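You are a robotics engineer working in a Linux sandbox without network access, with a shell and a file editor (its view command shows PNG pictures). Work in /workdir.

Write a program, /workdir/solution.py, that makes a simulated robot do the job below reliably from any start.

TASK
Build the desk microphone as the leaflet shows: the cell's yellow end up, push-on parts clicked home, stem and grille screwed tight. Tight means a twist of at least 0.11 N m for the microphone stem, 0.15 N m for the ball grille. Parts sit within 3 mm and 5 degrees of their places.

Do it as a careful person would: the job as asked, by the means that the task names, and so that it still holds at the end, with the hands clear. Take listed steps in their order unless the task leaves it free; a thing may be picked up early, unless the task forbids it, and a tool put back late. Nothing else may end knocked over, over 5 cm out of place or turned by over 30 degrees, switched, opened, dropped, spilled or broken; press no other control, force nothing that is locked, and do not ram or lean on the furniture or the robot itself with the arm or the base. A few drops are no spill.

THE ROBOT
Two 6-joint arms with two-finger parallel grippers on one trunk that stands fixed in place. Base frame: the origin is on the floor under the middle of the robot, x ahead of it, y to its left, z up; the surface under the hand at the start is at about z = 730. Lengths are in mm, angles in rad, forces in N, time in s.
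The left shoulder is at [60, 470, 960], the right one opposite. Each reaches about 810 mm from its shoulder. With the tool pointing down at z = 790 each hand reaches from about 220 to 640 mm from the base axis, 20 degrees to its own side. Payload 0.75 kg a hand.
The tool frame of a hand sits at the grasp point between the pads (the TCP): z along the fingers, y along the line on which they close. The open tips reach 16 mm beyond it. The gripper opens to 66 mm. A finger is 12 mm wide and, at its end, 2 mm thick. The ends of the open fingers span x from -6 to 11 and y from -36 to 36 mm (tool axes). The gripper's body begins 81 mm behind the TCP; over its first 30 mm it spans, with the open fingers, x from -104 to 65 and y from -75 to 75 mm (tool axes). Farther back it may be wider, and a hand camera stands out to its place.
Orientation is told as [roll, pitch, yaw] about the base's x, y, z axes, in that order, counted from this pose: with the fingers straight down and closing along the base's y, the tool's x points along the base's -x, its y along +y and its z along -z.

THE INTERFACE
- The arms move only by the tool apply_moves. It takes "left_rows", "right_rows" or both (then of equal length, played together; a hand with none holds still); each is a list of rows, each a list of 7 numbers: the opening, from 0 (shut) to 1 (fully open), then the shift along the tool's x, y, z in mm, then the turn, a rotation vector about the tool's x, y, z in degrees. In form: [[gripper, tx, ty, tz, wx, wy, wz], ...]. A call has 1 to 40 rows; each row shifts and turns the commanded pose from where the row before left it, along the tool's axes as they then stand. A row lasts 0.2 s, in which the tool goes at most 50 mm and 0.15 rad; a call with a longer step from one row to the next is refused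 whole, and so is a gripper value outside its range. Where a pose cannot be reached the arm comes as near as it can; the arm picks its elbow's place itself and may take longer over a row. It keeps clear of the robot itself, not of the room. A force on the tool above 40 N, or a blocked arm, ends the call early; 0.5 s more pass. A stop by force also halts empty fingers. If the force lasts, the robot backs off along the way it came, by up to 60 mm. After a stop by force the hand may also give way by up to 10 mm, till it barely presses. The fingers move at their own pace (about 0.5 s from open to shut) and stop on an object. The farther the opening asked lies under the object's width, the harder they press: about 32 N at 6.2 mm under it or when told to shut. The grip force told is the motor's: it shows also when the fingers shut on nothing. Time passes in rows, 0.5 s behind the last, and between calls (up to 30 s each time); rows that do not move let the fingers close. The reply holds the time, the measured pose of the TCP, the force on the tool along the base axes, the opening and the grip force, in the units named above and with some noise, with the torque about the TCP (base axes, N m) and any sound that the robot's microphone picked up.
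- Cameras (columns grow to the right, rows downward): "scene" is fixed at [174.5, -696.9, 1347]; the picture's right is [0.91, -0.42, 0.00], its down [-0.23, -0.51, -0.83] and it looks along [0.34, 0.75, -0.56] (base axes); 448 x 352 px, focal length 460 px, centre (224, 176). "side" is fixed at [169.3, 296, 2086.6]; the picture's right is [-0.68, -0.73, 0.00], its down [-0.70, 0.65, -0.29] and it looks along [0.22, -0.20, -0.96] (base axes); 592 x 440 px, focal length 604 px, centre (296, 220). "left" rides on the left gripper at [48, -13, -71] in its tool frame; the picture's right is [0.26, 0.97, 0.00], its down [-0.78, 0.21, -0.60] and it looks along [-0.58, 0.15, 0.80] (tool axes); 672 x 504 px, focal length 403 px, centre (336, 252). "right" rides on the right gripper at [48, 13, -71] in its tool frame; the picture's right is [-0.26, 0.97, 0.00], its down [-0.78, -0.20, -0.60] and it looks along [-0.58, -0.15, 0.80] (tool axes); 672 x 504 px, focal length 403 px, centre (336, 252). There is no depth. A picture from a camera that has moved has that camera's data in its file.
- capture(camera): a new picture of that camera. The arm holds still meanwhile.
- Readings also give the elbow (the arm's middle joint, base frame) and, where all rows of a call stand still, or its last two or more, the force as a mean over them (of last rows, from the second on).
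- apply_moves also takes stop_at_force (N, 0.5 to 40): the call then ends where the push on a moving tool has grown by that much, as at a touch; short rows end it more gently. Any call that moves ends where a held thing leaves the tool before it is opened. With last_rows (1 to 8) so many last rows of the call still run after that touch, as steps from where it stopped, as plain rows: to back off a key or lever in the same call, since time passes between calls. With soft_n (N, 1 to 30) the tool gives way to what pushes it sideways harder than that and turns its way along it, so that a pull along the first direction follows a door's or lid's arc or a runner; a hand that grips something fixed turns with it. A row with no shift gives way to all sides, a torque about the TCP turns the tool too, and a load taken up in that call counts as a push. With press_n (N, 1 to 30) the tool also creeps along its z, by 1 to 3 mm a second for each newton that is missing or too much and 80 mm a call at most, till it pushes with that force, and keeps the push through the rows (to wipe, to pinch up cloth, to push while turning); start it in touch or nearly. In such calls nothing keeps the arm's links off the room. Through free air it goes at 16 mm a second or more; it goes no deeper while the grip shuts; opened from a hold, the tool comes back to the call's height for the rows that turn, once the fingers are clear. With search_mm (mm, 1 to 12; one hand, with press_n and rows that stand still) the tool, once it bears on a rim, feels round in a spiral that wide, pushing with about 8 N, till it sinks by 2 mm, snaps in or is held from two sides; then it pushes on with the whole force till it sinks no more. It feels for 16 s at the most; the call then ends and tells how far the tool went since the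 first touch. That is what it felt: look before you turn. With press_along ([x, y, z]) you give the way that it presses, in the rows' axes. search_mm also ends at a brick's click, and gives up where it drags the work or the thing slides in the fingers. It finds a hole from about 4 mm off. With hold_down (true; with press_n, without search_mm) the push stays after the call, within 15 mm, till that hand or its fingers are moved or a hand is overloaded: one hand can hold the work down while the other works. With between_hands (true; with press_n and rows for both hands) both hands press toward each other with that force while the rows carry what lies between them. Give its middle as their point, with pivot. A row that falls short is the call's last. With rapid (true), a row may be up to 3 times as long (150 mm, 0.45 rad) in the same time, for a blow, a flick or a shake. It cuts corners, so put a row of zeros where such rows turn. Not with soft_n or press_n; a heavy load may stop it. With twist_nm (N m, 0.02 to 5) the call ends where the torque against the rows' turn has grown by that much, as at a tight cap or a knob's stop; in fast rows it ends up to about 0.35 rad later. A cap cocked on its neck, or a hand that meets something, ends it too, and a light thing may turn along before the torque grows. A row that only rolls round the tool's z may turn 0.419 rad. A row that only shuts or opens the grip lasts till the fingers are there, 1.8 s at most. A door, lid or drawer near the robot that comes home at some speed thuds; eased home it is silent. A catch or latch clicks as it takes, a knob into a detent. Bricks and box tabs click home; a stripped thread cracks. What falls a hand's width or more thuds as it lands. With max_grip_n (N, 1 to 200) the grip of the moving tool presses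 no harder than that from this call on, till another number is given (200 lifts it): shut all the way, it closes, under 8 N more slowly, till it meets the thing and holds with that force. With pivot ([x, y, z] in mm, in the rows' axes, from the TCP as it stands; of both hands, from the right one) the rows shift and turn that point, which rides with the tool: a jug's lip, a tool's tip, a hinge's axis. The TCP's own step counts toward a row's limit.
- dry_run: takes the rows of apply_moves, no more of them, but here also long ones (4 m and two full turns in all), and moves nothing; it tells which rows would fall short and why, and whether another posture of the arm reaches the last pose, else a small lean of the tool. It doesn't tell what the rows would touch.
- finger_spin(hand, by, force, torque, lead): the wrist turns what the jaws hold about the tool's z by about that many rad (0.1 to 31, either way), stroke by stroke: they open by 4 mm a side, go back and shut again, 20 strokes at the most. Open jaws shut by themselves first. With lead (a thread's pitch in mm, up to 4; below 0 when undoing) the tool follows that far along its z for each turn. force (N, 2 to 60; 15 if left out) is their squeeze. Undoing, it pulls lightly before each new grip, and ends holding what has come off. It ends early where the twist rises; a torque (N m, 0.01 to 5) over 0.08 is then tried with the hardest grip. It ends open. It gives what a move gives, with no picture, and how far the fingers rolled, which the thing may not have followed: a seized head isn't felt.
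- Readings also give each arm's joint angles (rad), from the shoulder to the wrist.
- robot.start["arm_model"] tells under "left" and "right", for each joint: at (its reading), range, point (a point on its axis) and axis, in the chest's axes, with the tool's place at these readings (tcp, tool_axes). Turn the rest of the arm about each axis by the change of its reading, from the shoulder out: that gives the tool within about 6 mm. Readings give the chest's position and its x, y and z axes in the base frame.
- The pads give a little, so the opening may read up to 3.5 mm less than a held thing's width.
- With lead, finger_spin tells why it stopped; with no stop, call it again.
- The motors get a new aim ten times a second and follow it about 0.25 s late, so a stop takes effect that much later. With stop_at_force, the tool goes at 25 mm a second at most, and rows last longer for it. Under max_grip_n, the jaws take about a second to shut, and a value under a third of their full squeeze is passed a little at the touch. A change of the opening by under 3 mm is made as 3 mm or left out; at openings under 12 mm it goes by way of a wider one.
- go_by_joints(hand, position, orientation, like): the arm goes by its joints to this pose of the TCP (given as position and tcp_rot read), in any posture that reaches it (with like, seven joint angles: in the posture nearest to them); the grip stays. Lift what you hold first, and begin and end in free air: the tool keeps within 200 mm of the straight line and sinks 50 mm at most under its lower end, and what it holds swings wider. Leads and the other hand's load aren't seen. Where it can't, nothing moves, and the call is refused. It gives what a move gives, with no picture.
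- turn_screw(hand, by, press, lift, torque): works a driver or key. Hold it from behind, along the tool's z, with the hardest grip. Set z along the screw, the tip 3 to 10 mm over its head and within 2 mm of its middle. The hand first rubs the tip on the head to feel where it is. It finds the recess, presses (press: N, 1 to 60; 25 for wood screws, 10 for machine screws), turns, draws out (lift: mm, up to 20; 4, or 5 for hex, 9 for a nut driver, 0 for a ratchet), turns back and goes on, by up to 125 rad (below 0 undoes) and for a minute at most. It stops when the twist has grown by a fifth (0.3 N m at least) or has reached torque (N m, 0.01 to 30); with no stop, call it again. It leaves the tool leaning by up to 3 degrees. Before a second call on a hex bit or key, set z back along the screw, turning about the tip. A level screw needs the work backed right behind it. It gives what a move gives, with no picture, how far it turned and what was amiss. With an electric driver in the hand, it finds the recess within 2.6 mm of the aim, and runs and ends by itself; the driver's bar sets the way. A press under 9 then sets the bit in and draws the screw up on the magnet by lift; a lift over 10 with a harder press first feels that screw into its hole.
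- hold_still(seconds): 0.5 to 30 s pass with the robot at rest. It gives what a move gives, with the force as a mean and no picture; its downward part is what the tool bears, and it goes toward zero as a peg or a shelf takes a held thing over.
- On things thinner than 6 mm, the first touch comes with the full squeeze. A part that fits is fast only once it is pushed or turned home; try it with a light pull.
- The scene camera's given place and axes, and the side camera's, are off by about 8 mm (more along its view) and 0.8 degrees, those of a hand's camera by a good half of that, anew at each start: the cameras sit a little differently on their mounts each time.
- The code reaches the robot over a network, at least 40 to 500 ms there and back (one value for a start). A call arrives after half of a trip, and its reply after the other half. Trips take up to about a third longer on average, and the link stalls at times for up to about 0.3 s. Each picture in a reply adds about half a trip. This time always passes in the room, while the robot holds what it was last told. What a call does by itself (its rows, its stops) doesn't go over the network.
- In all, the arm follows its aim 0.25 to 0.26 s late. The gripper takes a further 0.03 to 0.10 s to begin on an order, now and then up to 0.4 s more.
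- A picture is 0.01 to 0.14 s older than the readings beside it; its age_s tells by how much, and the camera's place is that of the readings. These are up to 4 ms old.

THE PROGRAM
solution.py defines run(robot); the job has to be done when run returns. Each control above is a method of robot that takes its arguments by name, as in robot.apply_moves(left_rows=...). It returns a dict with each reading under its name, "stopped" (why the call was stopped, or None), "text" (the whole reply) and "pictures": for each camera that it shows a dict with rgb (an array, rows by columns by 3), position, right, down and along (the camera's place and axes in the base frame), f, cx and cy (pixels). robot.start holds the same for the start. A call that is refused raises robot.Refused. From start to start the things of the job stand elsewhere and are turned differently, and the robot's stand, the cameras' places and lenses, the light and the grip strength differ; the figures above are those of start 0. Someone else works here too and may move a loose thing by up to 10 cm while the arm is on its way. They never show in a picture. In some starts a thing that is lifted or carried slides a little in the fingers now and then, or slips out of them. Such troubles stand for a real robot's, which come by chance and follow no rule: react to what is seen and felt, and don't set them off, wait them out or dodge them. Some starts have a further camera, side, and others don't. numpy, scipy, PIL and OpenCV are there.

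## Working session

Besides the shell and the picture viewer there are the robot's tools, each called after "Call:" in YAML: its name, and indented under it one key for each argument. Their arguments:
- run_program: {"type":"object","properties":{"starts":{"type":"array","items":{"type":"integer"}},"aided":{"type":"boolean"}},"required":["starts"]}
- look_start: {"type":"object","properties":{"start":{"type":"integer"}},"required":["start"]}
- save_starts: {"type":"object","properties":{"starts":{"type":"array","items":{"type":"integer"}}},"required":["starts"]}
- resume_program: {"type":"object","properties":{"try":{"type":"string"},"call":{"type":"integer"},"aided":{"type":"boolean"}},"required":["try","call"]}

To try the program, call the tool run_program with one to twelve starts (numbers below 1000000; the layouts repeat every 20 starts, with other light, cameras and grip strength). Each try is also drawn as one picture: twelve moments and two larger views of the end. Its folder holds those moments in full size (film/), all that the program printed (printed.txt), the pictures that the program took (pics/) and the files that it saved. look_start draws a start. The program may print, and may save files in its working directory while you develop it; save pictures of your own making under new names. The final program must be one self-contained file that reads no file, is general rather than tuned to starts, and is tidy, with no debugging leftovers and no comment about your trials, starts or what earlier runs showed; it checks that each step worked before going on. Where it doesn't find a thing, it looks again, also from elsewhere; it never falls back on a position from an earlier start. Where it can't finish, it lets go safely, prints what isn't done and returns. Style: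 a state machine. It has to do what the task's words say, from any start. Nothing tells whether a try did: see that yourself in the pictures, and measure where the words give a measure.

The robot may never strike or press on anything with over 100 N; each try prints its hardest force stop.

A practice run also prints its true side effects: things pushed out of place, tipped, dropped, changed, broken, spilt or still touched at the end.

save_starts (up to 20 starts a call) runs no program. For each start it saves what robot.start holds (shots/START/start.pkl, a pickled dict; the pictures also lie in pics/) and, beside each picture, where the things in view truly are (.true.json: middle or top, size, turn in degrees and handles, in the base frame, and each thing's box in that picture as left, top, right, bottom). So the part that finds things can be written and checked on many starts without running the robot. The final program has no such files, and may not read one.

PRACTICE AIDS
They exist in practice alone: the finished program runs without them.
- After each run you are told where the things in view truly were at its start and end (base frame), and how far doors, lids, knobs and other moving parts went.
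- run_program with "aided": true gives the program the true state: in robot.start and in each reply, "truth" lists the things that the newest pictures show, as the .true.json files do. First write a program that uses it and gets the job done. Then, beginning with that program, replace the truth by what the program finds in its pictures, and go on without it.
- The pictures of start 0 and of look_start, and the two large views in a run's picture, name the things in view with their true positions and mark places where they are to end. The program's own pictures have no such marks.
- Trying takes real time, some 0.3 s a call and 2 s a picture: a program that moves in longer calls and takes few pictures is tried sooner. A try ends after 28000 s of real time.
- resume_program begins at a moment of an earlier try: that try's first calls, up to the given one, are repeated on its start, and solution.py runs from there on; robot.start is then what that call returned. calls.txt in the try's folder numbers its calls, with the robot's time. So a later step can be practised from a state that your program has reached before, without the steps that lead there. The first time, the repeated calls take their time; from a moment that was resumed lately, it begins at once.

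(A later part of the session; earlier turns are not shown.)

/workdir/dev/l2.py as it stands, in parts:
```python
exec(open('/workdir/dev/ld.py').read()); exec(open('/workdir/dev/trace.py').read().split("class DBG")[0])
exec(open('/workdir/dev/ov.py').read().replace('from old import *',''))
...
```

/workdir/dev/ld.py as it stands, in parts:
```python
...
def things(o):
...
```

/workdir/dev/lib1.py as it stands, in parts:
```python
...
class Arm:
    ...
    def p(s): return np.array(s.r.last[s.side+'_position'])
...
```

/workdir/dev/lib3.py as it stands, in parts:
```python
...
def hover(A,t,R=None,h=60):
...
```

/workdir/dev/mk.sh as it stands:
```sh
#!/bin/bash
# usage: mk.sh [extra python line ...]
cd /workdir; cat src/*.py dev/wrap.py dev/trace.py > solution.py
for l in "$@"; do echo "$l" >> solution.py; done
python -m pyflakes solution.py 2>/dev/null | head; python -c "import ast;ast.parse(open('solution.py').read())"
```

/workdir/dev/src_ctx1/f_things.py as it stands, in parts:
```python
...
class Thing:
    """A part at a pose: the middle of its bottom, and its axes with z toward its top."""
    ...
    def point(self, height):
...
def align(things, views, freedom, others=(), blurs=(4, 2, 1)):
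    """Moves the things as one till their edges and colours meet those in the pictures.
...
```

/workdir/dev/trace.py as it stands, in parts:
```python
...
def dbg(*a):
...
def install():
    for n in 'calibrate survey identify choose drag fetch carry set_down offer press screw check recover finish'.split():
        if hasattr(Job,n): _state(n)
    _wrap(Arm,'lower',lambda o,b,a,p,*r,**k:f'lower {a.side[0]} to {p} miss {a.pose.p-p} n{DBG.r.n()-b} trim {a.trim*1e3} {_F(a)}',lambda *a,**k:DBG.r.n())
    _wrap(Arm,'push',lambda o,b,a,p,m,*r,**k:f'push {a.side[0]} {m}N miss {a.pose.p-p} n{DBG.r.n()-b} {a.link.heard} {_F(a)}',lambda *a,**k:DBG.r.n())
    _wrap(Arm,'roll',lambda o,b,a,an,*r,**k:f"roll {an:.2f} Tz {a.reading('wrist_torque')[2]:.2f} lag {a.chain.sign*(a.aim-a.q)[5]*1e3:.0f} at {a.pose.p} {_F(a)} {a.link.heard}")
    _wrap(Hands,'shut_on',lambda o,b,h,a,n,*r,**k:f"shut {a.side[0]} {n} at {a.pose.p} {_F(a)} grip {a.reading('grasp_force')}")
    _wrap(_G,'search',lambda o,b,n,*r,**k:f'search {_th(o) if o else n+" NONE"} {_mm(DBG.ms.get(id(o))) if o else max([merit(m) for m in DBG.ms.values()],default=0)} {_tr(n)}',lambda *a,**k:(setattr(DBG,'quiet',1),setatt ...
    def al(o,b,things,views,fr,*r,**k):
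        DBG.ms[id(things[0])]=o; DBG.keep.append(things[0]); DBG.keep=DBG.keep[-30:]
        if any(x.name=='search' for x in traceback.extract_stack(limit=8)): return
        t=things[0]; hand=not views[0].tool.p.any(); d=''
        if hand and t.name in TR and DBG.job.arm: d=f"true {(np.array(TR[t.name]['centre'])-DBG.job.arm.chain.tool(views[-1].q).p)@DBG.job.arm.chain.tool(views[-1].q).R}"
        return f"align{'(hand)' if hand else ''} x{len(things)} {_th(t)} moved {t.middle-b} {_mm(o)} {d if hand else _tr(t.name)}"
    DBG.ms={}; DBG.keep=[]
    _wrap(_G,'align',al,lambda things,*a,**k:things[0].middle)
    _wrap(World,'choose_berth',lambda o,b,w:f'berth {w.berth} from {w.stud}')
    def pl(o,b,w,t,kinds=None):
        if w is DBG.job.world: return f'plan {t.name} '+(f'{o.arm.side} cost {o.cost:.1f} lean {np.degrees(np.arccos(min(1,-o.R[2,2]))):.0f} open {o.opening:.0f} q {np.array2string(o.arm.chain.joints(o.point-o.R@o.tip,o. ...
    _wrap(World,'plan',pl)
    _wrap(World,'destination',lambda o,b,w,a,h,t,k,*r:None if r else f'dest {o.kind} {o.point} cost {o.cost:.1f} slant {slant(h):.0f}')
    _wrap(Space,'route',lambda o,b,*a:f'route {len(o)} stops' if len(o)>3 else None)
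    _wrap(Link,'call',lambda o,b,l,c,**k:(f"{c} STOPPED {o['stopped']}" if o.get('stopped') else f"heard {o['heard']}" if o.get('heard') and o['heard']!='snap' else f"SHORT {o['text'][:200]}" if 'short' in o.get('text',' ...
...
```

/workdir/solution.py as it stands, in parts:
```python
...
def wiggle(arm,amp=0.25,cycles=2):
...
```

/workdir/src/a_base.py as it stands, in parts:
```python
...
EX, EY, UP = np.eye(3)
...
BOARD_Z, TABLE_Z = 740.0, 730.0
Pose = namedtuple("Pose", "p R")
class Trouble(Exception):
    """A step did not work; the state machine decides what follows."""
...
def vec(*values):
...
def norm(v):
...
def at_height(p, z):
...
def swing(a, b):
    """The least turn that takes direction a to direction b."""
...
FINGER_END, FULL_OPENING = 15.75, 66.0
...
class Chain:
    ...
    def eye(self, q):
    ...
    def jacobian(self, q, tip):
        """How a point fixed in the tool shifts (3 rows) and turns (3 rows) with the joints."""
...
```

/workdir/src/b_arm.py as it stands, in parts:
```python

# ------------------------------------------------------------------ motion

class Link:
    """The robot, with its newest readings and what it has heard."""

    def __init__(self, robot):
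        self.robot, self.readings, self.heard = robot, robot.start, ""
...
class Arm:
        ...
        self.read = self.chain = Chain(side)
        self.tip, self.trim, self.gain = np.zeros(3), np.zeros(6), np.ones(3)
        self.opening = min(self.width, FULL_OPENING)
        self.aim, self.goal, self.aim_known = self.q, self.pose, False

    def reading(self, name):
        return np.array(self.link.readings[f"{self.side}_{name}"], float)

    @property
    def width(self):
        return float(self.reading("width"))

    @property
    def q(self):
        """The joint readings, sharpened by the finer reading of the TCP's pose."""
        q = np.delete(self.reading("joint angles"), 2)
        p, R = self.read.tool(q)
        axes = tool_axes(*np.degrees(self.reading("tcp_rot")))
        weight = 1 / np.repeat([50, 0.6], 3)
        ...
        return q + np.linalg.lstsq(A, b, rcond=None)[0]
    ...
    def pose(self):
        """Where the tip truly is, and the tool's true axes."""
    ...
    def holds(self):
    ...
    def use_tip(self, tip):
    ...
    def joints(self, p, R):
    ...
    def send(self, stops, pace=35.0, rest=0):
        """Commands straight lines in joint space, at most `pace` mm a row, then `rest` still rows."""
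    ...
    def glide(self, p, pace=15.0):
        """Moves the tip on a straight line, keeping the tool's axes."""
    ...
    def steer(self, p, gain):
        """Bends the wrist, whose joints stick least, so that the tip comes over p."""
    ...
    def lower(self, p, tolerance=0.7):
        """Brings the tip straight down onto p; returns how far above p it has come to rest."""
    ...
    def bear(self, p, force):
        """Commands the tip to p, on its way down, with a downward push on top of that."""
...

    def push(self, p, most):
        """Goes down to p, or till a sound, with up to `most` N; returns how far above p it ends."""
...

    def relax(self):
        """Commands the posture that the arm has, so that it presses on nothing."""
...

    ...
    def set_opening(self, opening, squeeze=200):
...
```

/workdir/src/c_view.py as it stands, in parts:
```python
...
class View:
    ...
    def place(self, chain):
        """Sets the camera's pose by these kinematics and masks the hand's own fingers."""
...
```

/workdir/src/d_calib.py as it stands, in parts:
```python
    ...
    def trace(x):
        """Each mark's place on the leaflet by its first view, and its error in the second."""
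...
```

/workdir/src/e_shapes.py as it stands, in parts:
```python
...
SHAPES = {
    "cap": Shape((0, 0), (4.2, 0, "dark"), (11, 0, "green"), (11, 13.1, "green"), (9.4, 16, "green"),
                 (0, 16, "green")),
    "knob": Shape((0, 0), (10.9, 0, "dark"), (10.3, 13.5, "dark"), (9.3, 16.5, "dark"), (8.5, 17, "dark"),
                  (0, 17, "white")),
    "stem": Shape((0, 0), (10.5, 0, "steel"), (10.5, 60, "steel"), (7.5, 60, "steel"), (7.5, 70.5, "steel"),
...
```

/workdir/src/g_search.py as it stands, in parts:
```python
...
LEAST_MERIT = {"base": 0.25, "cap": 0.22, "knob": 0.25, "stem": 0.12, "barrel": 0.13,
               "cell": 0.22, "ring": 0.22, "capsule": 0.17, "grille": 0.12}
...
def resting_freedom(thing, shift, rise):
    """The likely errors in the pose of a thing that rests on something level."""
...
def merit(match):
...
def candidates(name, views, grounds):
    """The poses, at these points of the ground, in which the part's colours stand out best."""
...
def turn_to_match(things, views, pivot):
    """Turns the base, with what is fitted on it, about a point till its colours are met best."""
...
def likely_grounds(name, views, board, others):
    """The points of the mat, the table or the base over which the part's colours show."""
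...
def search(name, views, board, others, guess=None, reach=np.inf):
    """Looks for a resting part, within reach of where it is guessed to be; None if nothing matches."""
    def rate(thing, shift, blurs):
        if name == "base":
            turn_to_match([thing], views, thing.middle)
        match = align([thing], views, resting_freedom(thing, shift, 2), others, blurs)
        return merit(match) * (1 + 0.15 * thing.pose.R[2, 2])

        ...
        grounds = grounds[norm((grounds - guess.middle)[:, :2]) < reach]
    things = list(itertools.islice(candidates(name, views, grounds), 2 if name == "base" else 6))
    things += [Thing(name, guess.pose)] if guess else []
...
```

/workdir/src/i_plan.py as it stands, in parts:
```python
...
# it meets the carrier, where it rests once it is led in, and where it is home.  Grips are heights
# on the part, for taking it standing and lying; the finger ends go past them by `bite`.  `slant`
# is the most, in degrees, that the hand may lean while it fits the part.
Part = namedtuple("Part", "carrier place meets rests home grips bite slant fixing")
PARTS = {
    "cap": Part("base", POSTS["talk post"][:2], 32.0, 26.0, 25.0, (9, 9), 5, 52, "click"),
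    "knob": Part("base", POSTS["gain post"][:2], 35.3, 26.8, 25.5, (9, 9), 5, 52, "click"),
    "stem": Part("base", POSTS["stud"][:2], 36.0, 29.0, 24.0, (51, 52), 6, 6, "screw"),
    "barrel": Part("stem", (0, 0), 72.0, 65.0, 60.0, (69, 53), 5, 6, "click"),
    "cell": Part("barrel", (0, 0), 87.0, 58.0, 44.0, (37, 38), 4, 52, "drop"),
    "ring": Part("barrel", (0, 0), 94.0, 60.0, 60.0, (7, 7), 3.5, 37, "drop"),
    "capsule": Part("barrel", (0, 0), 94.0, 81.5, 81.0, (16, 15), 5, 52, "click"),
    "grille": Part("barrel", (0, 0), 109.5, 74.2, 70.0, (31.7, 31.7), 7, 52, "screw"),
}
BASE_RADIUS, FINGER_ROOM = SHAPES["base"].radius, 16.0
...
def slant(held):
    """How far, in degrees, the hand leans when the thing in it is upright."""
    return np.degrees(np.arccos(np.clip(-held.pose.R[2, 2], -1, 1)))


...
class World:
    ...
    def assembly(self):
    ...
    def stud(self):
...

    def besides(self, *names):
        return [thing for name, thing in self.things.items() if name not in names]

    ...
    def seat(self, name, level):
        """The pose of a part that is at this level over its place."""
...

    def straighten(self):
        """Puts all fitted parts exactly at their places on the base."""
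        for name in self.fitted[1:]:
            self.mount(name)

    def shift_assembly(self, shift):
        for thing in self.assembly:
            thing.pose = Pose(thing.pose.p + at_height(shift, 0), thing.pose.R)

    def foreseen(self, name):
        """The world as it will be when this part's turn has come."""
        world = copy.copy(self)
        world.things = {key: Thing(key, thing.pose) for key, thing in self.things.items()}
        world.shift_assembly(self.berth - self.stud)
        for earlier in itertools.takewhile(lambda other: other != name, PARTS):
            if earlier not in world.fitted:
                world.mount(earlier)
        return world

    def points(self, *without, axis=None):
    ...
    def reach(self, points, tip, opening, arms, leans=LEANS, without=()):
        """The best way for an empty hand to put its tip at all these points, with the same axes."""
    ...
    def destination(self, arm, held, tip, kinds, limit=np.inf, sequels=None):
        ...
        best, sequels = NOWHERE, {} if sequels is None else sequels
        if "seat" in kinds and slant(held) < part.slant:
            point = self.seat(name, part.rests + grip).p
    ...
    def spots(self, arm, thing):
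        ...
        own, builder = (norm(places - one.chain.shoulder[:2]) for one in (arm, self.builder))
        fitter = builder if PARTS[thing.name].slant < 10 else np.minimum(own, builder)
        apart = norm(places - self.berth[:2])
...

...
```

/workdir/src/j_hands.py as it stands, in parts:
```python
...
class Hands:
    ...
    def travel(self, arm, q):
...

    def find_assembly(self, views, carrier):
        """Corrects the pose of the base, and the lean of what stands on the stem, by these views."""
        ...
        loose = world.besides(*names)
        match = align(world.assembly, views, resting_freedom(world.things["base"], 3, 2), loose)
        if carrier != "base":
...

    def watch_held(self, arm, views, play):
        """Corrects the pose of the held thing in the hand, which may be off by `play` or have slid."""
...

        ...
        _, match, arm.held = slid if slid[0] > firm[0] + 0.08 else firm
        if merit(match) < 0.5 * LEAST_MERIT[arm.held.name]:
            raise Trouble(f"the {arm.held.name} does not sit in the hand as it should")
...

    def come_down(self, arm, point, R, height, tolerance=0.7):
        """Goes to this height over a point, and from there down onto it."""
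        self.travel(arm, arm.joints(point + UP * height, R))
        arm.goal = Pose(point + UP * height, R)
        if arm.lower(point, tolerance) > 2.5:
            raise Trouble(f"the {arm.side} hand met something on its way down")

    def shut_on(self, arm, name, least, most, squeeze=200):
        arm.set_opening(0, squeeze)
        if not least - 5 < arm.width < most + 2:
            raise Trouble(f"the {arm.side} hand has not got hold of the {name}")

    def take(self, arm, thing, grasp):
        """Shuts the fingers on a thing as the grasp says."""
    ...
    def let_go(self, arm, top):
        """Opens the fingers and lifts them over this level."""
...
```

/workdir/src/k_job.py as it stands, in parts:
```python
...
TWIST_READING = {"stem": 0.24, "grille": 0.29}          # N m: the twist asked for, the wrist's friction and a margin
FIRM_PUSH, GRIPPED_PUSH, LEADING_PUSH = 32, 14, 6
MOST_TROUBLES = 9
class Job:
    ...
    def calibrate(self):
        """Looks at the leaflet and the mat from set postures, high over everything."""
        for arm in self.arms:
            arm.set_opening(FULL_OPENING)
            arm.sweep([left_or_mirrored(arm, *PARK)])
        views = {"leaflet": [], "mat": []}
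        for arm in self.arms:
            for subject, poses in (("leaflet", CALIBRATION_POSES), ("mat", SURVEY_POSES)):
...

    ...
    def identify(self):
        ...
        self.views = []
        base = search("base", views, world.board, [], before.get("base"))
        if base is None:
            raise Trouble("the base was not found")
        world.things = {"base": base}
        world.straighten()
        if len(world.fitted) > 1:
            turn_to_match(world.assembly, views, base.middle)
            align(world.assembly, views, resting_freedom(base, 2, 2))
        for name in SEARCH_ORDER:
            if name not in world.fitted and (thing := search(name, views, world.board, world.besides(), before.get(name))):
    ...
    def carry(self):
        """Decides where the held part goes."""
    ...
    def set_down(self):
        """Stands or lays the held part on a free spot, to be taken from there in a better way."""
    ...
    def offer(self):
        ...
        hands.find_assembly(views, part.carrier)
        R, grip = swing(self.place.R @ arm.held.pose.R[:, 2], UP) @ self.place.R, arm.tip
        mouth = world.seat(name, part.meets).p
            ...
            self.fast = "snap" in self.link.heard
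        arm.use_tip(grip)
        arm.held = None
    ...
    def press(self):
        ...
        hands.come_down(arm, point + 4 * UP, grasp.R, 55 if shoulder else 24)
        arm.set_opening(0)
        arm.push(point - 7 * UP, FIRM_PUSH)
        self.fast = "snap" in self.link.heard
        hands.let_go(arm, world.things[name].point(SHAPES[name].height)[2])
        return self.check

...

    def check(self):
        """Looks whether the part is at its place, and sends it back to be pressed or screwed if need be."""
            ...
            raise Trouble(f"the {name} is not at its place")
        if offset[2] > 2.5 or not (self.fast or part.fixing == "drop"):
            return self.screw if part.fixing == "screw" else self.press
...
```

```bash
cd /workdir && cp -r src dev/src_ctx2 && python - <<'EOF'
import re
def sub(f,a,b,n=1):
    s=open(f).read(); assert s.count(a)>=1,(f,a); assert n!=1 or s.count(a)==1,(f,a,s.count(a)); open(f,'w').write(s.replace(a,b))
f='src/b_arm.py'
s=open(f).read()
i=s.index('    def push(self'); j=s.index('    def relax(self')
s=s[:i]+'''    def wiggle(self):
        """Rolls the wrist to and fro about the tip, so that a part that bears on a rim slides off it."""
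        J = self.chain.jacobian(self.q, self.tip)[:2]
        stroke = 0.25 * np.r_[0, 0, 0, np.linalg.solve(J[:, 3:5], -J[:, 5]), 1]
        self.send([self.aim + stroke * share for share in (1, -1, 1, -1, 0)])

    def push(self, p, most, axis=UP, wiggles=0):
        """Goes down an axis to p, or till a sound, with up to `most` N; returns how far above p it ends."""
        force, lead, heard = 0.0, np.clip(self.goal.p[2] - self.pose.p[2], -4, 4), self.link.heard
        for _ in range(80):
            z = self.pose.p[2]
            if z < p[2] + 0.3 or self.link.heard != heard or self.reading("ft_force")[2] > HARDEST_READING:
                break
            track = p + axis * (z - p[2])
            self.bear(at_height(track, z + lead - 2), force)
            self.steer(track, 0.4)
            if z - self.pose.p[2] > 1.2:
                force = max(0, force - 4)
            elif force < most:
                force += 2
            elif wiggles and z > p[2] + 2.5:
                wiggles -= 1
                self.wiggle()
            else:
                break
        return self.pose.p[2] - p[2]

'''+s[j:]
s=s.replace('''# ------------------------------------------------------------------ motion

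''','''# ------------------------------------------------------------------ motion

HARDEST_READING = 35.0          # N; a push ends here, short of the robot's own stop


''')
open(f,'w').write(s)

# ---- search: the base has its own finder
f='src/g_search.py'
sub(f,'''        if name == "base":
            turn_to_match([thing], views, thing.middle)
        match = align''','''        match = align''')
sub(f,'2 if name == "base" else 6))','6))')

# ---- plan
f='src/i_plan.py'
sub(f,'''# on the part, for taking it standing and lying; the finger ends go past them by `bite`.  `slant`
# is the most, in degrees, that the hand may lean while it fits the part.
Part = namedtuple("Part", "carrier place meets rests home grips bite slant fixing")''','''# on the part, for taking it standing and lying; the finger ends go past them by `bite`.  `slants`
# bound the hand's lean, in degrees, while it fits the part.
Part = namedtuple("Part", "carrier place meets rests home grips bite slants fixing")''')
s=open(f).read()
s=s.replace('5, 52, "','5, (-52, 52), "').replace('4, 52, "','4, (-52, 52), "').replace('6, 6, "screw"','6, (-6, 6), "screw"').replace('5, 6, "click"','5, (-6, 6), "click"').replace('3.5, 37,','3.5, (-37, 37),').replace('7, 52, "screw"','7, (-52, -10), "screw"')
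open(f,'w').write(s)
sub(f,'''    return np.degrees(np.arccos(np.clip(-held.pose.R[2, 2], -1, 1)))''','''    return np.degrees(np.arctan2(held.pose.R[0, 2], -held.pose.R[2, 2]))''')
sub(f,'slant(held) < part.slant:','part.slants[0] < slant(held) < part.slants[1]:')
sub(f,'PARTS[thing.name].slant < 10','PARTS[thing.name].slants[0] > -10')
sub(f,'''    def besides(self, *names):''','''    @property
    def lean(self):
        """How far, in degrees, the barrel with all that it carries stands from upright."""
        return np.degrees(norm(self.things["barrel"].pose.R[:2, 2])) if "barrel" in self.fitted else 0.0

    def besides(self, *names):''')
sub(f,'def straighten(self):','def restack(self):')

# ---- hands
f='src/j_hands.py'
s=open(f).read()
i=s.index('    def find_assembly('); j=s.index('    def watch_held(')
s=s[:i]+'''    def find_base(self, views):
        """Looks for the base, with what is fitted on it, all over the mat."""
        def rate(base):
            world.things["base"] = base
            world.restack()
            turn_to_match(world.assembly, views, base.middle)
            align(world.assembly, views, resting_freedom(base, 3, 2), (), (3, 1.5))
            return merit(align(world.assembly, views, resting_freedom(base, 1.5, 2), (), (2, 1))), base

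        world = self.world
        bases = list(itertools.islice(candidates("base", views, likely_grounds("base", views, world.board, [])), 2))
        bases += [Thing("base", world.things["base"].pose)] if "base" in world.things else []
        rating, base = max(map(rate, bases), key=lambda entry: entry[0], default=(0, None))
        if rating < LEAST_MERIT["base"]:
            raise Trouble("the base was not found")
        world.things = {"base": base}
        world.restack()

    def find_assembly(self, views, carrier):
        """Corrects the pose of the base, and then that of the stem or the barrel, which may lean on it."""
        world, names = self.world, self.world.fitted
        world.restack()
        firm = [name for name in names if name in ("base", "cap", "knob", "stem")]
        match = align(world.assembly[:len(firm)], views, resting_freedom(world.things["base"], 3, 2),
                      world.besides(*firm))
        world.restack()
        if carrier != "base":
            upper = world.assembly[names.index(carrier):]
            lever, play = upper[0].middle - upper[0].point(2), 0.05 if carrier == "barrel" else 0.01
            freedom = np.vstack([np.eye(3, 6) * (0.6 if merit(match) > 0.2 else 2.5),
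                                 *(play * np.r_[np.cross(axis, lever), axis] for axis in (EX, EY))])
            match = align(upper, views, freedom, world.besides(*(thing.name for thing in upper)), (6, 3, 1.5, 1))
        if merit(match) < 0.8 * LEAST_MERIT[carrier]:
            raise Trouble(f"the {carrier} is not where it was")

'''+s[j:]
s=s.replace('''        if merit(match) < 0.5 * LEAST_MERIT[arm.held.name]:''','''        if match.edges < 0.22:''')
s=s.replace('''    def come_down(self, arm, point, R, height, tolerance=0.7):
        """Goes to this height over a point, and from there down onto it."""
        self.travel(arm, arm.joints(point + UP * height, R))
        arm.goal = Pose(point + UP * height, R)
''','''    def hover(self, arm, point, R):
        self.travel(arm, arm.joints(point, R))
        arm.goal = Pose(point, R)

    def come_down(self, arm, point, R, height, tolerance=0.7):
        """Goes to this height over a point, and from there down onto it."""
        self.hover(arm, point + UP * height, R)
''')
s=s.replace('least - 5 <','least - 7 <')
open(f,'w').write(s)

# ---- job
f='src/k_job.py'
sub(f,'''        base = search("base", views, world.board, [], before.get("base"))
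        if base is None:
            raise Trouble("the base was not found")
        world.things = {"base": base}
        world.straighten()
        if len(world.fitted) > 1:
            turn_to_match(world.assembly, views, base.middle)
            align(world.assembly, views, resting_freedom(base, 2, 2))
''','''        self.hands.find_base(views)
''')
sub(f,'FIRM_PUSH, GRIPPED_PUSH, LEADING_PUSH = 32, 14, 6','FIRM_PUSH, GRIPPED_PUSH, LEADING_PUSH = 30, 14, 4')
s=open(f).read()
i=s.index('        R, grip = swing(self.place.R'); j=s.index('        arm.use_tip(grip)')
s=s[:i]+'''        mouth, axis = world.seat(name, part.meets).p, world.things[part.carrier].pose.R[:, 2]
        R, grip = swing(self.place.R @ arm.held.pose.R[:, 2], axis) @ self.place.R, arm.tip
        arm.use_tip(arm.held.pose.p)
        hands.hover(arm, mouth + 26 * UP, R)
        arm.lower(mouth + 2 * axis)
        self.link.heard, self.turned = "", 0.0
        if arm.push(world.seat(name, part.rests).p, LEADING_PUSH, axis, wiggles=4) > 2.5:
            arm.relax()
            arm.glide(at_height(arm.goal.p, mouth[2] + 25))
            return self.carry
        if part.fixing == "click" and "snap" not in self.link.heard or name == "ring":
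            most = FIRM_PUSH if name == "barrel" else LEADING_PUSH if name == "ring" else GRIPPED_PUSH
            arm.push(world.seat(name, part.home - 4).p, most, axis)
        self.fast = "snap" in self.link.heard
'''+s[j:]
s=s.replace('''        arm.set_opening(0)
        arm.push(point - 7 * UP, FIRM_PUSH)
        self.fast = "snap" in self.link.heard
''','''        arm.set_opening(0)
        self.link.heard = ""
        arm.push(point - 7 * UP, FIRM_PUSH)
        self.fast = "snap" in self.link.heard or self.visits["press", name] > 1
''')
s=s.replace('''        if offset[2] > 2.5 or not (self.fast''','''        if world.lean > (1.1 if name == "grille" else 2.5) and self.visits["straighten", name] < 4:
            return self.straighten
        if offset[2] > 2.5 or not (self.fast''')
s=s.replace('''    def check(self):''','''    def straighten(self):
        """Takes the leaning barrel, or the topmost part on it, and brings that over the stud."""
        world, hands, arm = self.world, self.hands, self.arm
        thing = world.things["barrel" if self.name == "cell" else self.name]
        part = PARTS[thing.name]
        grasp = world.reach([thing.point(part.grips[0])], vec(3, 0, FINGER_END - part.bite),
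                            2 * thing.shape.radius + FINGER_ROOM, [arm])
        hands.take(arm, thing, grasp)
        upright = world.seat("stem", 0).p + at_height(arm.pose.p - grasp.point, 0) @ np.outer(grasp.R[:, 0], grasp.R[:, 0])
        arm.glide(at_height(upright, arm.goal.p[2]))
        for _ in range(12):
            if norm((arm.pose.p - upright)[:2]) < 0.4:
                break
            arm.steer(upright, 0.7)
            arm.glide(arm.goal.p)
        hands.let_go(arm, world.things[self.name].point(SHAPES[self.name].height)[2])
        return self.check

    def check(self):''')
s=s.replace('''        for arm in self.arms:
            with contextlib.suppress(Trouble):
                if arm.holds():
                    arm.push(at_height(arm.pose.p, TABLE_Z), 4)
''','''        """Puts down what is held, takes the hands away and tells what is left to do."""
        with contextlib.suppress(Trouble):
            if self.arm and self.arm.holds():
                self.kinds = ("stand", "lay")
                self.carry()
                self.set_down()
        for arm in self.arms:
            with contextlib.suppress(Trouble):
                if arm.holds():
                    arm.lower(at_height(arm.pose.p, TABLE_Z))
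            with contextlib.suppress(Trouble):
''')
open(f,'w').write(s)
sub('dev/trace.py','offer press screw check','offer press screw straighten check')
EOF
grep -n "straighten" src/*.py dev/plansim.py; python -m pyflakes <(cat src/*.py); python dev/plansim.py "range(20)" 2>&1 | cut -c1-260 | tail -24
```

```text
src/k_job.py:271:    def straighten(self):
src/k_job.py:304:        if world.lean > (1.1 if name == "grille" else 2.5) and self.visits["straighten", name] < 4:
src/k_job.py:305:            return self.straighten
 8 stud [445. 100.] -> [310.  80.] [463, 604]
cap:l20>stand[268. 240.] c4.4 t8.0 | DRAG cap:l20>seat c1.0 t0.4 | knob:l20>seat c0.8 t0.3 | stem:l19>lay[412. 216.] c12.2 t0.2 | stem:l28>stand[364. 240.] c3.7 t0.8 | stem:l0>seat c0.0 t0.1 | barrel:l40>stand[304. 252.] c4.6 t0.8 | barrel:l0>seat c0.0 t0.1 | 
 9 stud [495. -50.] -> [358.  72.] [497, 619]
capsule:l20>stand[304. 180.] c3.9 t0.7 | DRAG cap:l0>seat c0.9 t0.3 | knob:l25>seat c1.3 t0.2 | stem:l19>stand[448. 216.] c4.4 t0.4 | stem:l0>seat c0.0 t0.1 | barrel:l28>stand[388. 240.] c3.6 t0.5 | barrel:l0>seat c0.0 t0.1 | cell:r35>seat c0.7 t0.3 | ring:r25
 10 stud [445. 100.] -> [310.  80.] [463, 604]
DRAG cap:l20>seat c1.0 t0.3 | knob:l20>seat c1.0 t0.4 | stem:l19>stand[364. 240.] c4.7 t1.0 | stem:l0>seat c0.0 t0.1 | barrel:l40>stand[364. 240.] c5.5 t0.5 | barrel:l0>seat c0.0 t0.1 | cell:l15>seat c0.1 t0.6 | ring:r25>seat c0.4 t0.9 | capsule:l35>seat c2.1 
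 11 stud [445.   0.] -> [310.  40.] [497, 568]
knob:l0>stand[460. 204.] c4.2 t4.9 | DRAG cap:l20>seat c1.1 t0.3 | knob:l0>seat c0.7 t0.3 | stem:l19>stand[268. 204.] c5.1 t0.6 | stem:l0>seat c0.0 t0.1 | barrel:l28>stand[268. 204.] c3.6 t0.6 | barrel:l0>seat c0.0 t0.1 | cell:r15>seat c0.3 t0.1 | ring:r15>sea
 12 stud [545.   0.] -> [406.  80.] [521, 650]
cap:l0>stand[460. 240.] c3.9 t5.7 | knob:l20>stand[352. 240.] c4.1 t3.7 | DRAG cap:l0>seat c0.9 t0.2 | knob:l20>seat c0.8 t0.2 | stem:l0>lay[400. 252.] c12.0 t0.1 | stem:l28>stand[352. 240.] c4.0 t0.4 | stem:l0>seat c0.0 t0.1 | barrel:l0>lay[460. 240.] c12.4 t
 13 stud [445. -50.] -> [310.  40.] [497, 568]
cap:l0>stand[352. 204.] c4.0 t7.6 | DRAG cap:l0>seat c0.9 t0.3 | knob:l20>seat c1.6 t0.4 | stem:l28>stand[268. 204.] c3.7 t0.6 | stem:l0>seat c0.0 t0.1 | barrel:l19>lay[352. 204.] c13.0 t0.1 | barrel:l28>stand[352. 204.] c3.6 t0.6 | barrel:l0>seat c0.0 t0.1 | 
 14 stud [445. -50.] -> [310.  40.] [497, 568]
DRAG cap:l15>seat c1.0 t0.3 | knob:l20>seat c0.9 t0.2 | stem:l19>stand[268. 204.] c4.4 t0.6 | stem:l0>seat c0.0 t0.1 | barrel:l28>stand[352. 204.] c3.6 t0.5 | barrel:l0>seat c0.0 t0.1 | cell:r20>seat c0.4 t0.6 | ring:r20>seat c0.3 t0.1 | capsule:r15>seat c0.3 
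 15 stud [445. 100.] -> [310.  40.] [497, 568]
grille:l0>stand[268. 204.] c3.6 t0.6 | DRAG cap:l0>seat c0.9 t0.4 | knob:l20>seat c1.0 t0.4 | stem:l19>stand[388. 192.] c5.7 t0.6 | stem:l0>seat c0.0 t0.1 | barrel:l28>stand[388. 192.] c4.0 t0.4 | barrel:l0>seat c0.0 t0.1 | cell:r15>seat c0.9 t0.7 | ring:r15>s
 16 stud [445.   0.] -> [310.  40.] [497, 568]
DRAG cap:l20>seat c1.1 t0.3 | knob:l0>seat c0.8 t0.3 | stem:l28>stand[268. 204.] c3.7 t0.4 | stem:l0>seat c0.0 t0.1 | barrel:l40>stand[268. 204.] c3.8 t0.7 | barrel:l0>seat c0.0 t0.1 | cell:r15>seat c0.4 t0.5 | ring:r20>seat c0.3 t0.1 | capsule:r25>seat c0.6 t
 17 stud [ 445. -100.] -> [310.  48.] [490, 575]
cap:r0>stand[ 268. -132.] c4.5 t3.4 | cell:l0>stand[280. 216.] c3.2 t0.3 | capsule:l15>stand[340. 240.] c4.2 t0.9 | DRAG cap:r0>seat c0.9 t0.3 | knob:l20>seat c0.9 t0.3 | stem:l28>stand[472. 240.] c4.3 t0.4 | stem:l0>seat c0.0 t0.1 | barrel:l19>stand[424. 168.
 18 stud [395. 100.] -> [286.  40.] [486, 558]
DRAG cap:l0>seat c0.9 t0.4 | knob:l20>seat c0.8 t0.2 | stem:l0>lay[400. 168.] c14.4 t0.2 | stem:l28>stand[328. 204.] c3.7 t0.4 | stem:l0>seat c0.0 t0.1 | barrel:l19>lay[400. 168.] c12.4 t0.3 | barrel:l28>stand[268. 204.] c3.6 t0.6 | barrel:l0>seat c0.0 t0.1 | 
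 19 stud [445. -50.] -> [310.  40.] [497, 568]
cell:l0>stand[316. 204.] c3.1 t0.4 | DRAG cap:l0>seat c0.9 t0.3 | knob:l40>seat c3.2 t0.8 | stem:l28>stand[412. 144.] c4.7 t0.5 | stem:l0>seat c0.0 t0.1 | barrel:l28>stand[424. 168.] c3.6 t0.4 | barrel:l0>seat c0.0 t0.1 | cell:l0>seat c0.1 t0.1 | ring:r20>seat
python3.13: No module named pyflakes
```

```bash
cd /workdir && python - <<'EOF'
f='src/k_job.py'
s=open(f).read()
s=s.replace('''        upright = world.seat("stem", 0).p + at_height(arm.pose.p - grasp.point, 0) @ np.outer(grasp.R[:, 0], grasp.R[:, 0])
''','''        across = np.cross(grasp.R[:, 1], UP)
        upright = world.stud + across * ((arm.pose.p - grasp.point) @ across)
''')
open(f,'w').write(s)
EOF
cat > dev/sum.sh <<'EOF'
#!/bin/bash
# usage: sum.sh RUNNUMBER : compact state list per start
for d in /workdir/runs/$1_start*; do echo "--- $(basename $d)"; python - "$d" <<'PY'
import sys,re
L=open(sys.argv[1]+'/dbg.txt').read().split('\n'); out=[]; last=None; ends={}
for l in L:
    m=re.match(r'\s*(\d+) == (\w+) ?(\w*) t=(\d+)',l)
    if m:
        c,st,n,t=m.groups()
        if st in('choose','carry','identify','calibrate'): continue
        if n!=last and st not in ('finish',): out.append(f'| {n}@{c}:'); last=n
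        out.append(dict(fetch='F',set_down='D',offer='O',check='C',press='P',screw='S',straighten='ST',recover='R',survey='SV',drag='drag').get(st,st+f' t={t} n={c}'))
    elif '!!' in l: out.append('['+l.split()[0]+' '+l.split('TROUBLE')[1].split('@')[0].strip()+']')
    elif 'heard' in l and 'thud' in l: out.append('{thud '+l.split()[0]+'}')
    elif 'Traceback' in l: out.append('CRASH')
    elif ' END ' in l:
        m=re.search(r'END (\w+) true \[([^\]]*)\] tilt (\d+)',l)
        if m: ends[m[1]]=([float(x) for x in m[2].split()],m[3])
print(' '.join(out))
if 'stem' in ends:
    s=ends['stem'][0]; Z=dict(cap=773,knob=774,stem=800,barrel=868,cell=893,ring=889,capsule=918,grille=922)
    print('   END',' '.join(f"{n}:z{ends[n][0][2]-Z[n]:+.0f}"+(f",xy{ends[n][0][0]-s[0]:+.0f}{ends[n][0][1]-s[1]:+.0f}" if n in('barrel','grille') else '')+(f",t{ends[n][1]}" if ends[n][1]!='0' else '') for n in Z if n in ends))
PY
done
EOF
chmod +x dev/sum.sh; dev/sum.sh 028; dev/mk.sh
```

```text
--- 028_start0
| cap@60: F D | barrel@96: F F D | @134: drag | cap@163: F O C P C P [295 the left arm was stopped: stopped in row 1 (left hand): the force on the tool passed its limit at 42 N (the readings are from after the stop); the commanded pose is now the measured one] R SV C P C P C P C P C P C P C P C P C P C P C P [748 the right arm was stopped: stopped in row 1 (right hand): the force on the tool passed its limit at 45 N (the readings are from after the stop); the commanded pose is now the measured one] R SV C P C P C P C P C P
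   END cap:z+0 knob:z-26 stem:z-50,t90 barrel:z-85,xy+25-174 cell:z-128 ring:z-144 capsule:z-165 grille:z-154,xy+206-577
--- 028_start11
| knob@60: F D | @94: drag | cap@123: F O O C | knob@194: F [211 the knob does not sit in the hand as it should] R D F O C | stem@289: F D F O O S C | barrel@430: F F D F O C | cell@518: F O C | ring@570: F O C | capsule@635: F O O O O O O O O C P C | grille@872: F O O O O O O O O O O [1167 the right hand met something on its way down] R D F [1204 the right hand has not got hold of the grille] R SV F O S C finish t=1738 n=1395
   END cap:z+0 knob:z+0 stem:z+0 barrel:z+0,xy-1+0,t1 cell:z+0,t1 ring:z+0,t1 capsule:z+0,t1 grille:z+0,xy-2+0,t1
--- 028_start6
| @60: drag | cap@89: F O C | knob@131: F O C | stem@185: F D F O S C | barrel@313: F F D F O C | cell@406: F O C | ring@465: F O C | capsule@517: F O O C P C | grille@633: F O S [712 the left hand has not got hold of the grille] R SV [734 the base was not found] R SV [758 the base was not found] R SV [784 the base was not found] R SV [812 the base was not found] R SV [832 the base was not found] R SV [856 the base was not found] R SV [882 the base was not found] R SV [910 the base was not found] R SV [930 the base was not found]
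   END cap:z+0 knob:z+0 stem:z+0 barrel:z+0,xy+0+0,t1 cell:z+0,t1 ring:z+0,t1 capsule:z+0,t1 grille:z+4,xy+0+1,t1
```

Call:
run_program:
  starts: [0,3,6,8,12,19]
  aided: true

```text
start 0: the program ran to its end; ended at 1074 s after 843 calls; force stops 0; side effects: none; picture: runs/034_start0/film.png
truly, at the start (base frame, mm): microphone cell middle [504.0, -329.0, 765.0], turned 100.0 degrees; channel colour ring middle [367.0, -157.0, 745.0], turned 122.0 degrees; gain wheel knob middle [432.0, 282.0, 748.0], turned -44.0 degrees; talk button cap middle [339.0, 24.0, 748.0], turned -111.0 degrees; microphone stem middle [364.0, 361.0, 750.0], turned 39.0 degrees; microphone barrel middle [356.0, 130.0, 756.0], turned 9.0 degrees; ball grille middle [572.0, -218.0, 768.0], turned -110.0 degrees; microphone capsule middle [393.0, -57.0, 753.0], turned 159.0 degrees; microphone base middle [473.0, 50.0, 758.0], turned -90.0 degrees; microphone work board middle [528.0, 50.0, 750.0], turned -90.0 degrees; microphone leaflet middle [692.0, 50.0, 873.0], turned -90.0 degrees
truly, at the end (base frame, mm): microphone cell middle [354.0, 67.0, 893.0], turned -145.0 degrees; channel colour ring middle [355.0, 67.0, 889.0], turned -152.0 degrees; gain wheel knob middle [301.0, 76.0, 774.0], turned 4.0 degrees; talk button cap middle [320.0, 23.0, 773.0], turned -157.0 degrees; microphone stem middle [354.0, 66.0, 800.0], turned 29.0 degrees; microphone barrel middle [354.0, 66.0, 868.0], turned -27.0 degrees; ball grille middle [355.0, 68.0, 922.0], turned -139.0 degrees; microphone capsule middle [355.0, 67.0, 918.0], turned -131.0 degrees
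The microphone is built.

start 3: the program ran to its end; ended at 1362 s after 960 calls; force stops 0; side effects: none; picture: runs/034_start3/film.png
truly, at the start (base frame, mm): microphone cell middle [360.0, -150.0, 765.0], turned 176.0 degrees; channel colour ring middle [468.0, -262.0, 745.0], turned 94.0 degrees; gain wheel knob middle [487.0, 57.0, 748.0], turned -53.0 degrees; talk button cap middle [364.0, -74.0, 748.0], turned 66.0 degrees; microphone stem middle [353.0, 307.0, 750.0], turned -121.0 degrees; microphone barrel middle [442.0, 128.0, 756.0], turned 8.0 degrees; ball grille middle [556.0, -270.0, 768.0], turned 96.0 degrees; microphone capsule middle [510.0, -390.0, 753.0], turned -26.0 degrees; microphone base middle [473.0, -50.0, 758.0], turned -90.0 degrees; microphone work board middle [528.0, -50.0, 750.0], turned -90.0 degrees; microphone leaflet middle [692.0, -50.0, 873.0], turned -90.0 degrees
truly, at the end (base frame, mm): microphone cell middle [348.0, 59.0, 893.0], turned -97.0 degrees; channel colour ring middle [349.0, 61.0, 889.0], turned -44.0 degrees; gain wheel knob middle [298.0, 73.0, 774.0], turned -141.0 degrees; talk button cap middle [313.0, 19.0, 773.0], turned 113.0 degrees; microphone stem middle [350.0, 59.0, 800.0], turned -33.0 degrees; microphone barrel middle [349.0, 59.0, 868.0], turned -85.0 degrees; ball grille middle [348.0, 60.0, 922.0], turned 171.0 degrees; microphone capsule middle [348.0, 60.0, 918.0], turned -62.0 degrees
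The microphone is built.

start 6: the program ran to its end; ended at 1145 s after 870 calls; force stops 0; side effects: none; picture: runs/034_start6/film.png
truly, at the start (base frame, mm): microphone cell middle [458.0, -102.0, 765.0], turned 99.0 degrees; channel colour ring middle [382.0, -187.0, 745.0], turned 142.0 degrees; gain wheel knob middle [457.0, 441.0, 748.0], turned 125.0 degrees; talk button cap middle [564.0, 356.0, 748.0], turned -31.0 degrees; microphone stem middle [441.0, 348.0, 750.0], turned -59.0 degrees; microphone barrel middle [517.0, 257.0, 756.0], turned -11.0 degrees; ball grille middle [531.0, -271.0, 768.0], turned 171.0 degrees; microphone capsule middle [554.0, -118.0, 753.0], turned -32.0 degrees; microphone base middle [473.0, 100.0, 758.0], turned -90.0 degrees; microphone work board middle [528.0, 100.0, 750.0], turned -90.0 degrees; microphone leaflet middle [692.0, 100.0, 873.0], turned -90.0 degrees
truly, at the end (base frame, mm): microphone cell middle [358.0, 81.0, 894.0], turned 161.0 degrees; channel colour ring middle [358.0, 80.0, 890.0], turned -135.0 degrees; gain wheel knob middle [307.0, 99.0, 774.0], turned 127.0 degrees; talk button cap middle [318.0, 44.0, 773.0], turned 106.0 degrees; microphone stem middle [358.0, 80.0, 800.0], turned 12.0 degrees; microphone barrel middle [358.0, 81.0, 868.0], turned -77.0 degrees; ball grille middle [358.0, 81.0, 923.0], turned -82.0 degrees; microphone capsule middle [357.0, 81.0, 920.0], turned 23.0 degrees
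The microphone is built.

start 8: the program ran to its end; ended at 1138 s after 974 calls; force stops 0; side effects: none; picture: runs/034_start8/film.png
truly, at the start (base frame, mm): microphone cell middle [422.0, -274.0, 765.0], turned -163.0 degrees; channel colour ring middle [307.0, -46.0, 745.0], turned 21.0 degrees; gain wheel knob middle [374.0, 242.0, 748.0], turned 15.0 degrees; talk button cap middle [316.0, 81.0, 748.0], turned 116.0 degrees; microphone stem middle [302.0, 349.0, 750.0], turned 125.0 degrees; microphone barrel middle [469.0, 441.0, 756.0], turned -153.0 degrees; ball grille middle [505.0, -196.0, 768.0], turned 141.0 degrees; microphone capsule middle [486.0, -269.0, 753.0], turned 73.0 degrees; microphone base middle [423.0, 100.0, 758.0], turned -90.0 degrees; microphone work board middle [478.0, 100.0, 750.0], turned -90.0 degrees; microphone leaflet middle [642.0, 100.0, 873.0], turned -90.0 degrees
truly, at the end (base frame, mm): channel colour ring middle [305.0, 83.0, 890.0], turned -84.0 degrees; gain wheel knob middle [257.0, 103.0, 774.0], turned 66.0 degrees; talk button cap middle [262.0, 47.0, 773.0], turned 178.0 degrees; microphone stem middle [306.0, 79.0, 800.0], turned -39.0 degrees; microphone barrel middle [306.0, 81.0, 868.0], turned 52.0 degrees; ball grille middle [306.0, 84.0, 922.0], turned -125.0 degrees; microphone capsule middle [306.0, 84.0, 918.0], turned 40.0 degrees; microphone base middle [284.0, 77.0, 758.0], turned -85.0 degrees
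The microphone is built.

start 12: the program ran to its end; ended at 927 s after 409 calls; force stops 0; side effects: none; picture: runs/034_start12/film.png
truly, at the start (base frame, mm): microphone cell middle [485.0, -333.0, 765.0], turned -21.0 degrees; channel colour ring middle [562.0, -311.0, 745.0], turned -43.0 degrees; gain wheel knob middle [418.0, -5.0, 748.0], turned -123.0 degrees; talk button cap middle [436.0, 127.0, 748.0], turned -21.0 degrees; microphone stem middle [560.0, 368.0, 750.0], turned -7.0 degrees; microphone barrel middle [521.0, 152.0, 756.0], turned -161.0 degrees; ball grille middle [552.0, -191.0, 768.0], turned 124.0 degrees; microphone capsule middle [390.0, -319.0, 753.0], turned 180.0 degrees; microphone base middle [523.0, 0.0, 758.0], turned -90.0 degrees; microphone work board middle [578.0, 0.0, 750.0], turned -90.0 degrees; microphone leaflet middle [742.0, 0.0, 873.0], turned -90.0 degrees
truly, at the end (base frame, mm): microphone cell middle [485.0, -333.0, 765.0], turned -21.0 degrees; channel colour ring middle [562.0, -311.0, 745.0], turned -43.0 degrees; gain wheel knob middle [352.0, 238.0, 748.0], turned 23.0 degrees; talk button cap middle [460.0, 239.0, 748.0], turned -51.0 degrees; microphone stem middle [560.0, 366.0, 750.0], turned -96.0 degrees; microphone barrel middle [412.0, 336.0, 756.0], turned 150.0 degrees; ball grille middle [552.0, -191.0, 768.0], turned 124.0 degrees; microphone capsule middle [390.0, -319.0, 753.0], turned 180.0 degrees
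Stopped because the work is out of the hand's reach. Not done: cap, knob, stem, barrel, cell, ring, capsule, grille.

start 19: the program ran to its end; ended at 926 s after 475 calls; force stops 0; side effects: none; picture: runs/034_start19/film.png
truly, at the start (base frame, mm): microphone cell middle [351.0, 60.0, 765.0], turned 163.0 degrees; channel colour ring middle [422.0, -234.0, 745.0], turned 149.0 degrees; gain wheel knob middle [375.0, 342.0, 741.0], turned 2.0 degrees; talk button cap middle [450.0, 184.0, 748.0], turned -153.0 degrees; microphone stem middle [508.0, 216.0, 750.0], turned 91.0 degrees; microphone barrel middle [430.0, 262.0, 756.0], turned 39.0 degrees; ball grille middle [505.0, -243.0, 768.0], turned -85.0 degrees; microphone capsule middle [405.0, -404.0, 753.0], turned 150.0 degrees; microphone base middle [423.0, -50.0, 758.0], turned -90.0 degrees; microphone work board middle [478.0, -50.0, 750.0], turned -90.0 degrees; microphone leaflet middle [642.0, -50.0, 873.0], turned -90.0 degrees
truly, at the end (base frame, mm): microphone cell middle [320.0, 202.0, 765.0], turned 178.0 degrees; channel colour ring middle [422.0, -234.0, 745.0], turned 149.0 degrees; gain wheel knob middle [375.0, 342.0, 741.0], turned 2.0 degrees; talk button cap middle [280.0, -10.0, 773.0], turned -108.0 degrees; microphone stem middle [505.0, 217.0, 750.0], turned 158.0 degrees; microphone barrel middle [417.0, 278.0, 756.0], turned 128.0 degrees; ball grille middle [505.0, -243.0, 768.0], turned -85.0 degrees; microphone capsule middle [405.0, -404.0, 753.0], turned 150.0 degrees
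Stopped because the knob was not found. Not done: knob, stem, barrel, cell, ring, capsule, grille.
```

```bash
cd /workdir; dev/sum.sh 034
```

```text
--- 034_start0
| cap@60: F D | barrel@100: F F D | @144: drag | cap@173: F O C | knob@217: F O C | stem@271: F D F O S C | barrel@401: F O C | cell@462: F O C | ring@519: F O C | capsule@578: F O C P C | grille@666: F O S C finish t=1068 n=840
   END cap:z+0 knob:z+0 stem:z+0 barrel:z+0,xy+0+0,t1 cell:z+0,t1 ring:z+0,t1 capsule:z+0,t1 grille:z+0,xy+1+2,t1
--- 034_start12
| cap@60: F D | knob@95: F D | @130: drag [130 the work is out of the hand's reach] R SV | barrel@153: F D | @190: drag [190 the work is out of the hand's reach] R SV | grille@211: F [216 the grille is not where it was seen] R SV | @242: drag [242 the work is out of the hand's reach] R SV drag [270 the work is out of the hand's reach] R SV drag [294 the work is out of the hand's reach] R SV | grille@316: F [321 the grille is not where it was seen] R SV | @347: drag [347 the work is out of the hand's reach] R SV drag [375 the work is out of the hand's reach] R SV drag [399 the work is out of the hand's reach]
   END cap:z-25 knob:z-26 stem:z-50,t90 barrel:z-112,xy-148-30,t90 cell:z-128 ring:z-144 capsule:z-165 grille:z-154,xy-8-557
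--- 034_start19
[60 the knob was not found] | @60: R SV [81 the knob was not found] R SV | cell@105: F D | @142: drag | cap@174: F O C [224 the knob was not found] | knob@224: R SV | @251: drag [256 the base is not where it was] R SV [284 the knob was not found] | knob@284: R SV [306 the knob was not found] R SV [330 the knob was not found] R SV | @358: drag [363 the base is not where it was] R SV [391 the knob was not found] | knob@391: R SV [413 the knob was not found] R SV [437 the knob was not found] R SV [465 the knob was not found]
   END cap:z+0 knob:z-33,t90 stem:z-50,t90 barrel:z-112,xy-88+61,t90 cell:z-128 ring:z-144 capsule:z-165 grille:z-154,xy+0-460
--- 034_start3
| cap@60: F D | knob@93: F D | @130: drag | cap@163: F O C | knob@214: F O C | stem@273: F D F O S C | barrel@401: F F D F [461 the left arm was stopped: stopped in row 3 (left hand): the held thing left the tool; the commanded pose is now the measured one] R SV F D F O C | cell@566: F O C | ring@623: F O C | capsule@678: F O C P C | grille@762: F O S C ST C finish t=1356 n=957
   END cap:z+0 knob:z+0 stem:z+0 barrel:z+0,xy-1+0,t1 cell:z+0,t1 ring:z+0,t1 capsule:z+0,t1 grille:z+0,xy-2+1,t1
--- 034_start6
| @60: drag | cap@89: F O C | knob@139: F O C | stem@190: F D F O S C | barrel@316: F F D F O C | cell@406: F O C | ring@459: F O C | capsule@536: F O C P C ST C | grille@655: F O S C ST C ST C finish t=1140 n=867
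   END cap:z+0 knob:z+0 stem:z+0 barrel:z+0,xy+0+1 cell:z+1 ring:z+1 capsule:z+2 grille:z+1,xy+0+1
--- 034_start8
| cap@60: F D | @94: drag | cap@123: F O C | knob@166: F O C | stem@215: F D F O S C | barrel@350: F F D F O C | cell@440: F O C | ring@486: F O C | capsule@538: F O C P C ST C | grille@669: F O S C ST C ST C ST C ST C finish t=1133 n=971
   END cap:z+0 knob:z+0 stem:z+0 barrel:z+0,xy+0+2,t3 cell:z+0,t3 ring:z+1,t3 capsule:z+0,t3 grille:z+0,xy+0+5,t3
```

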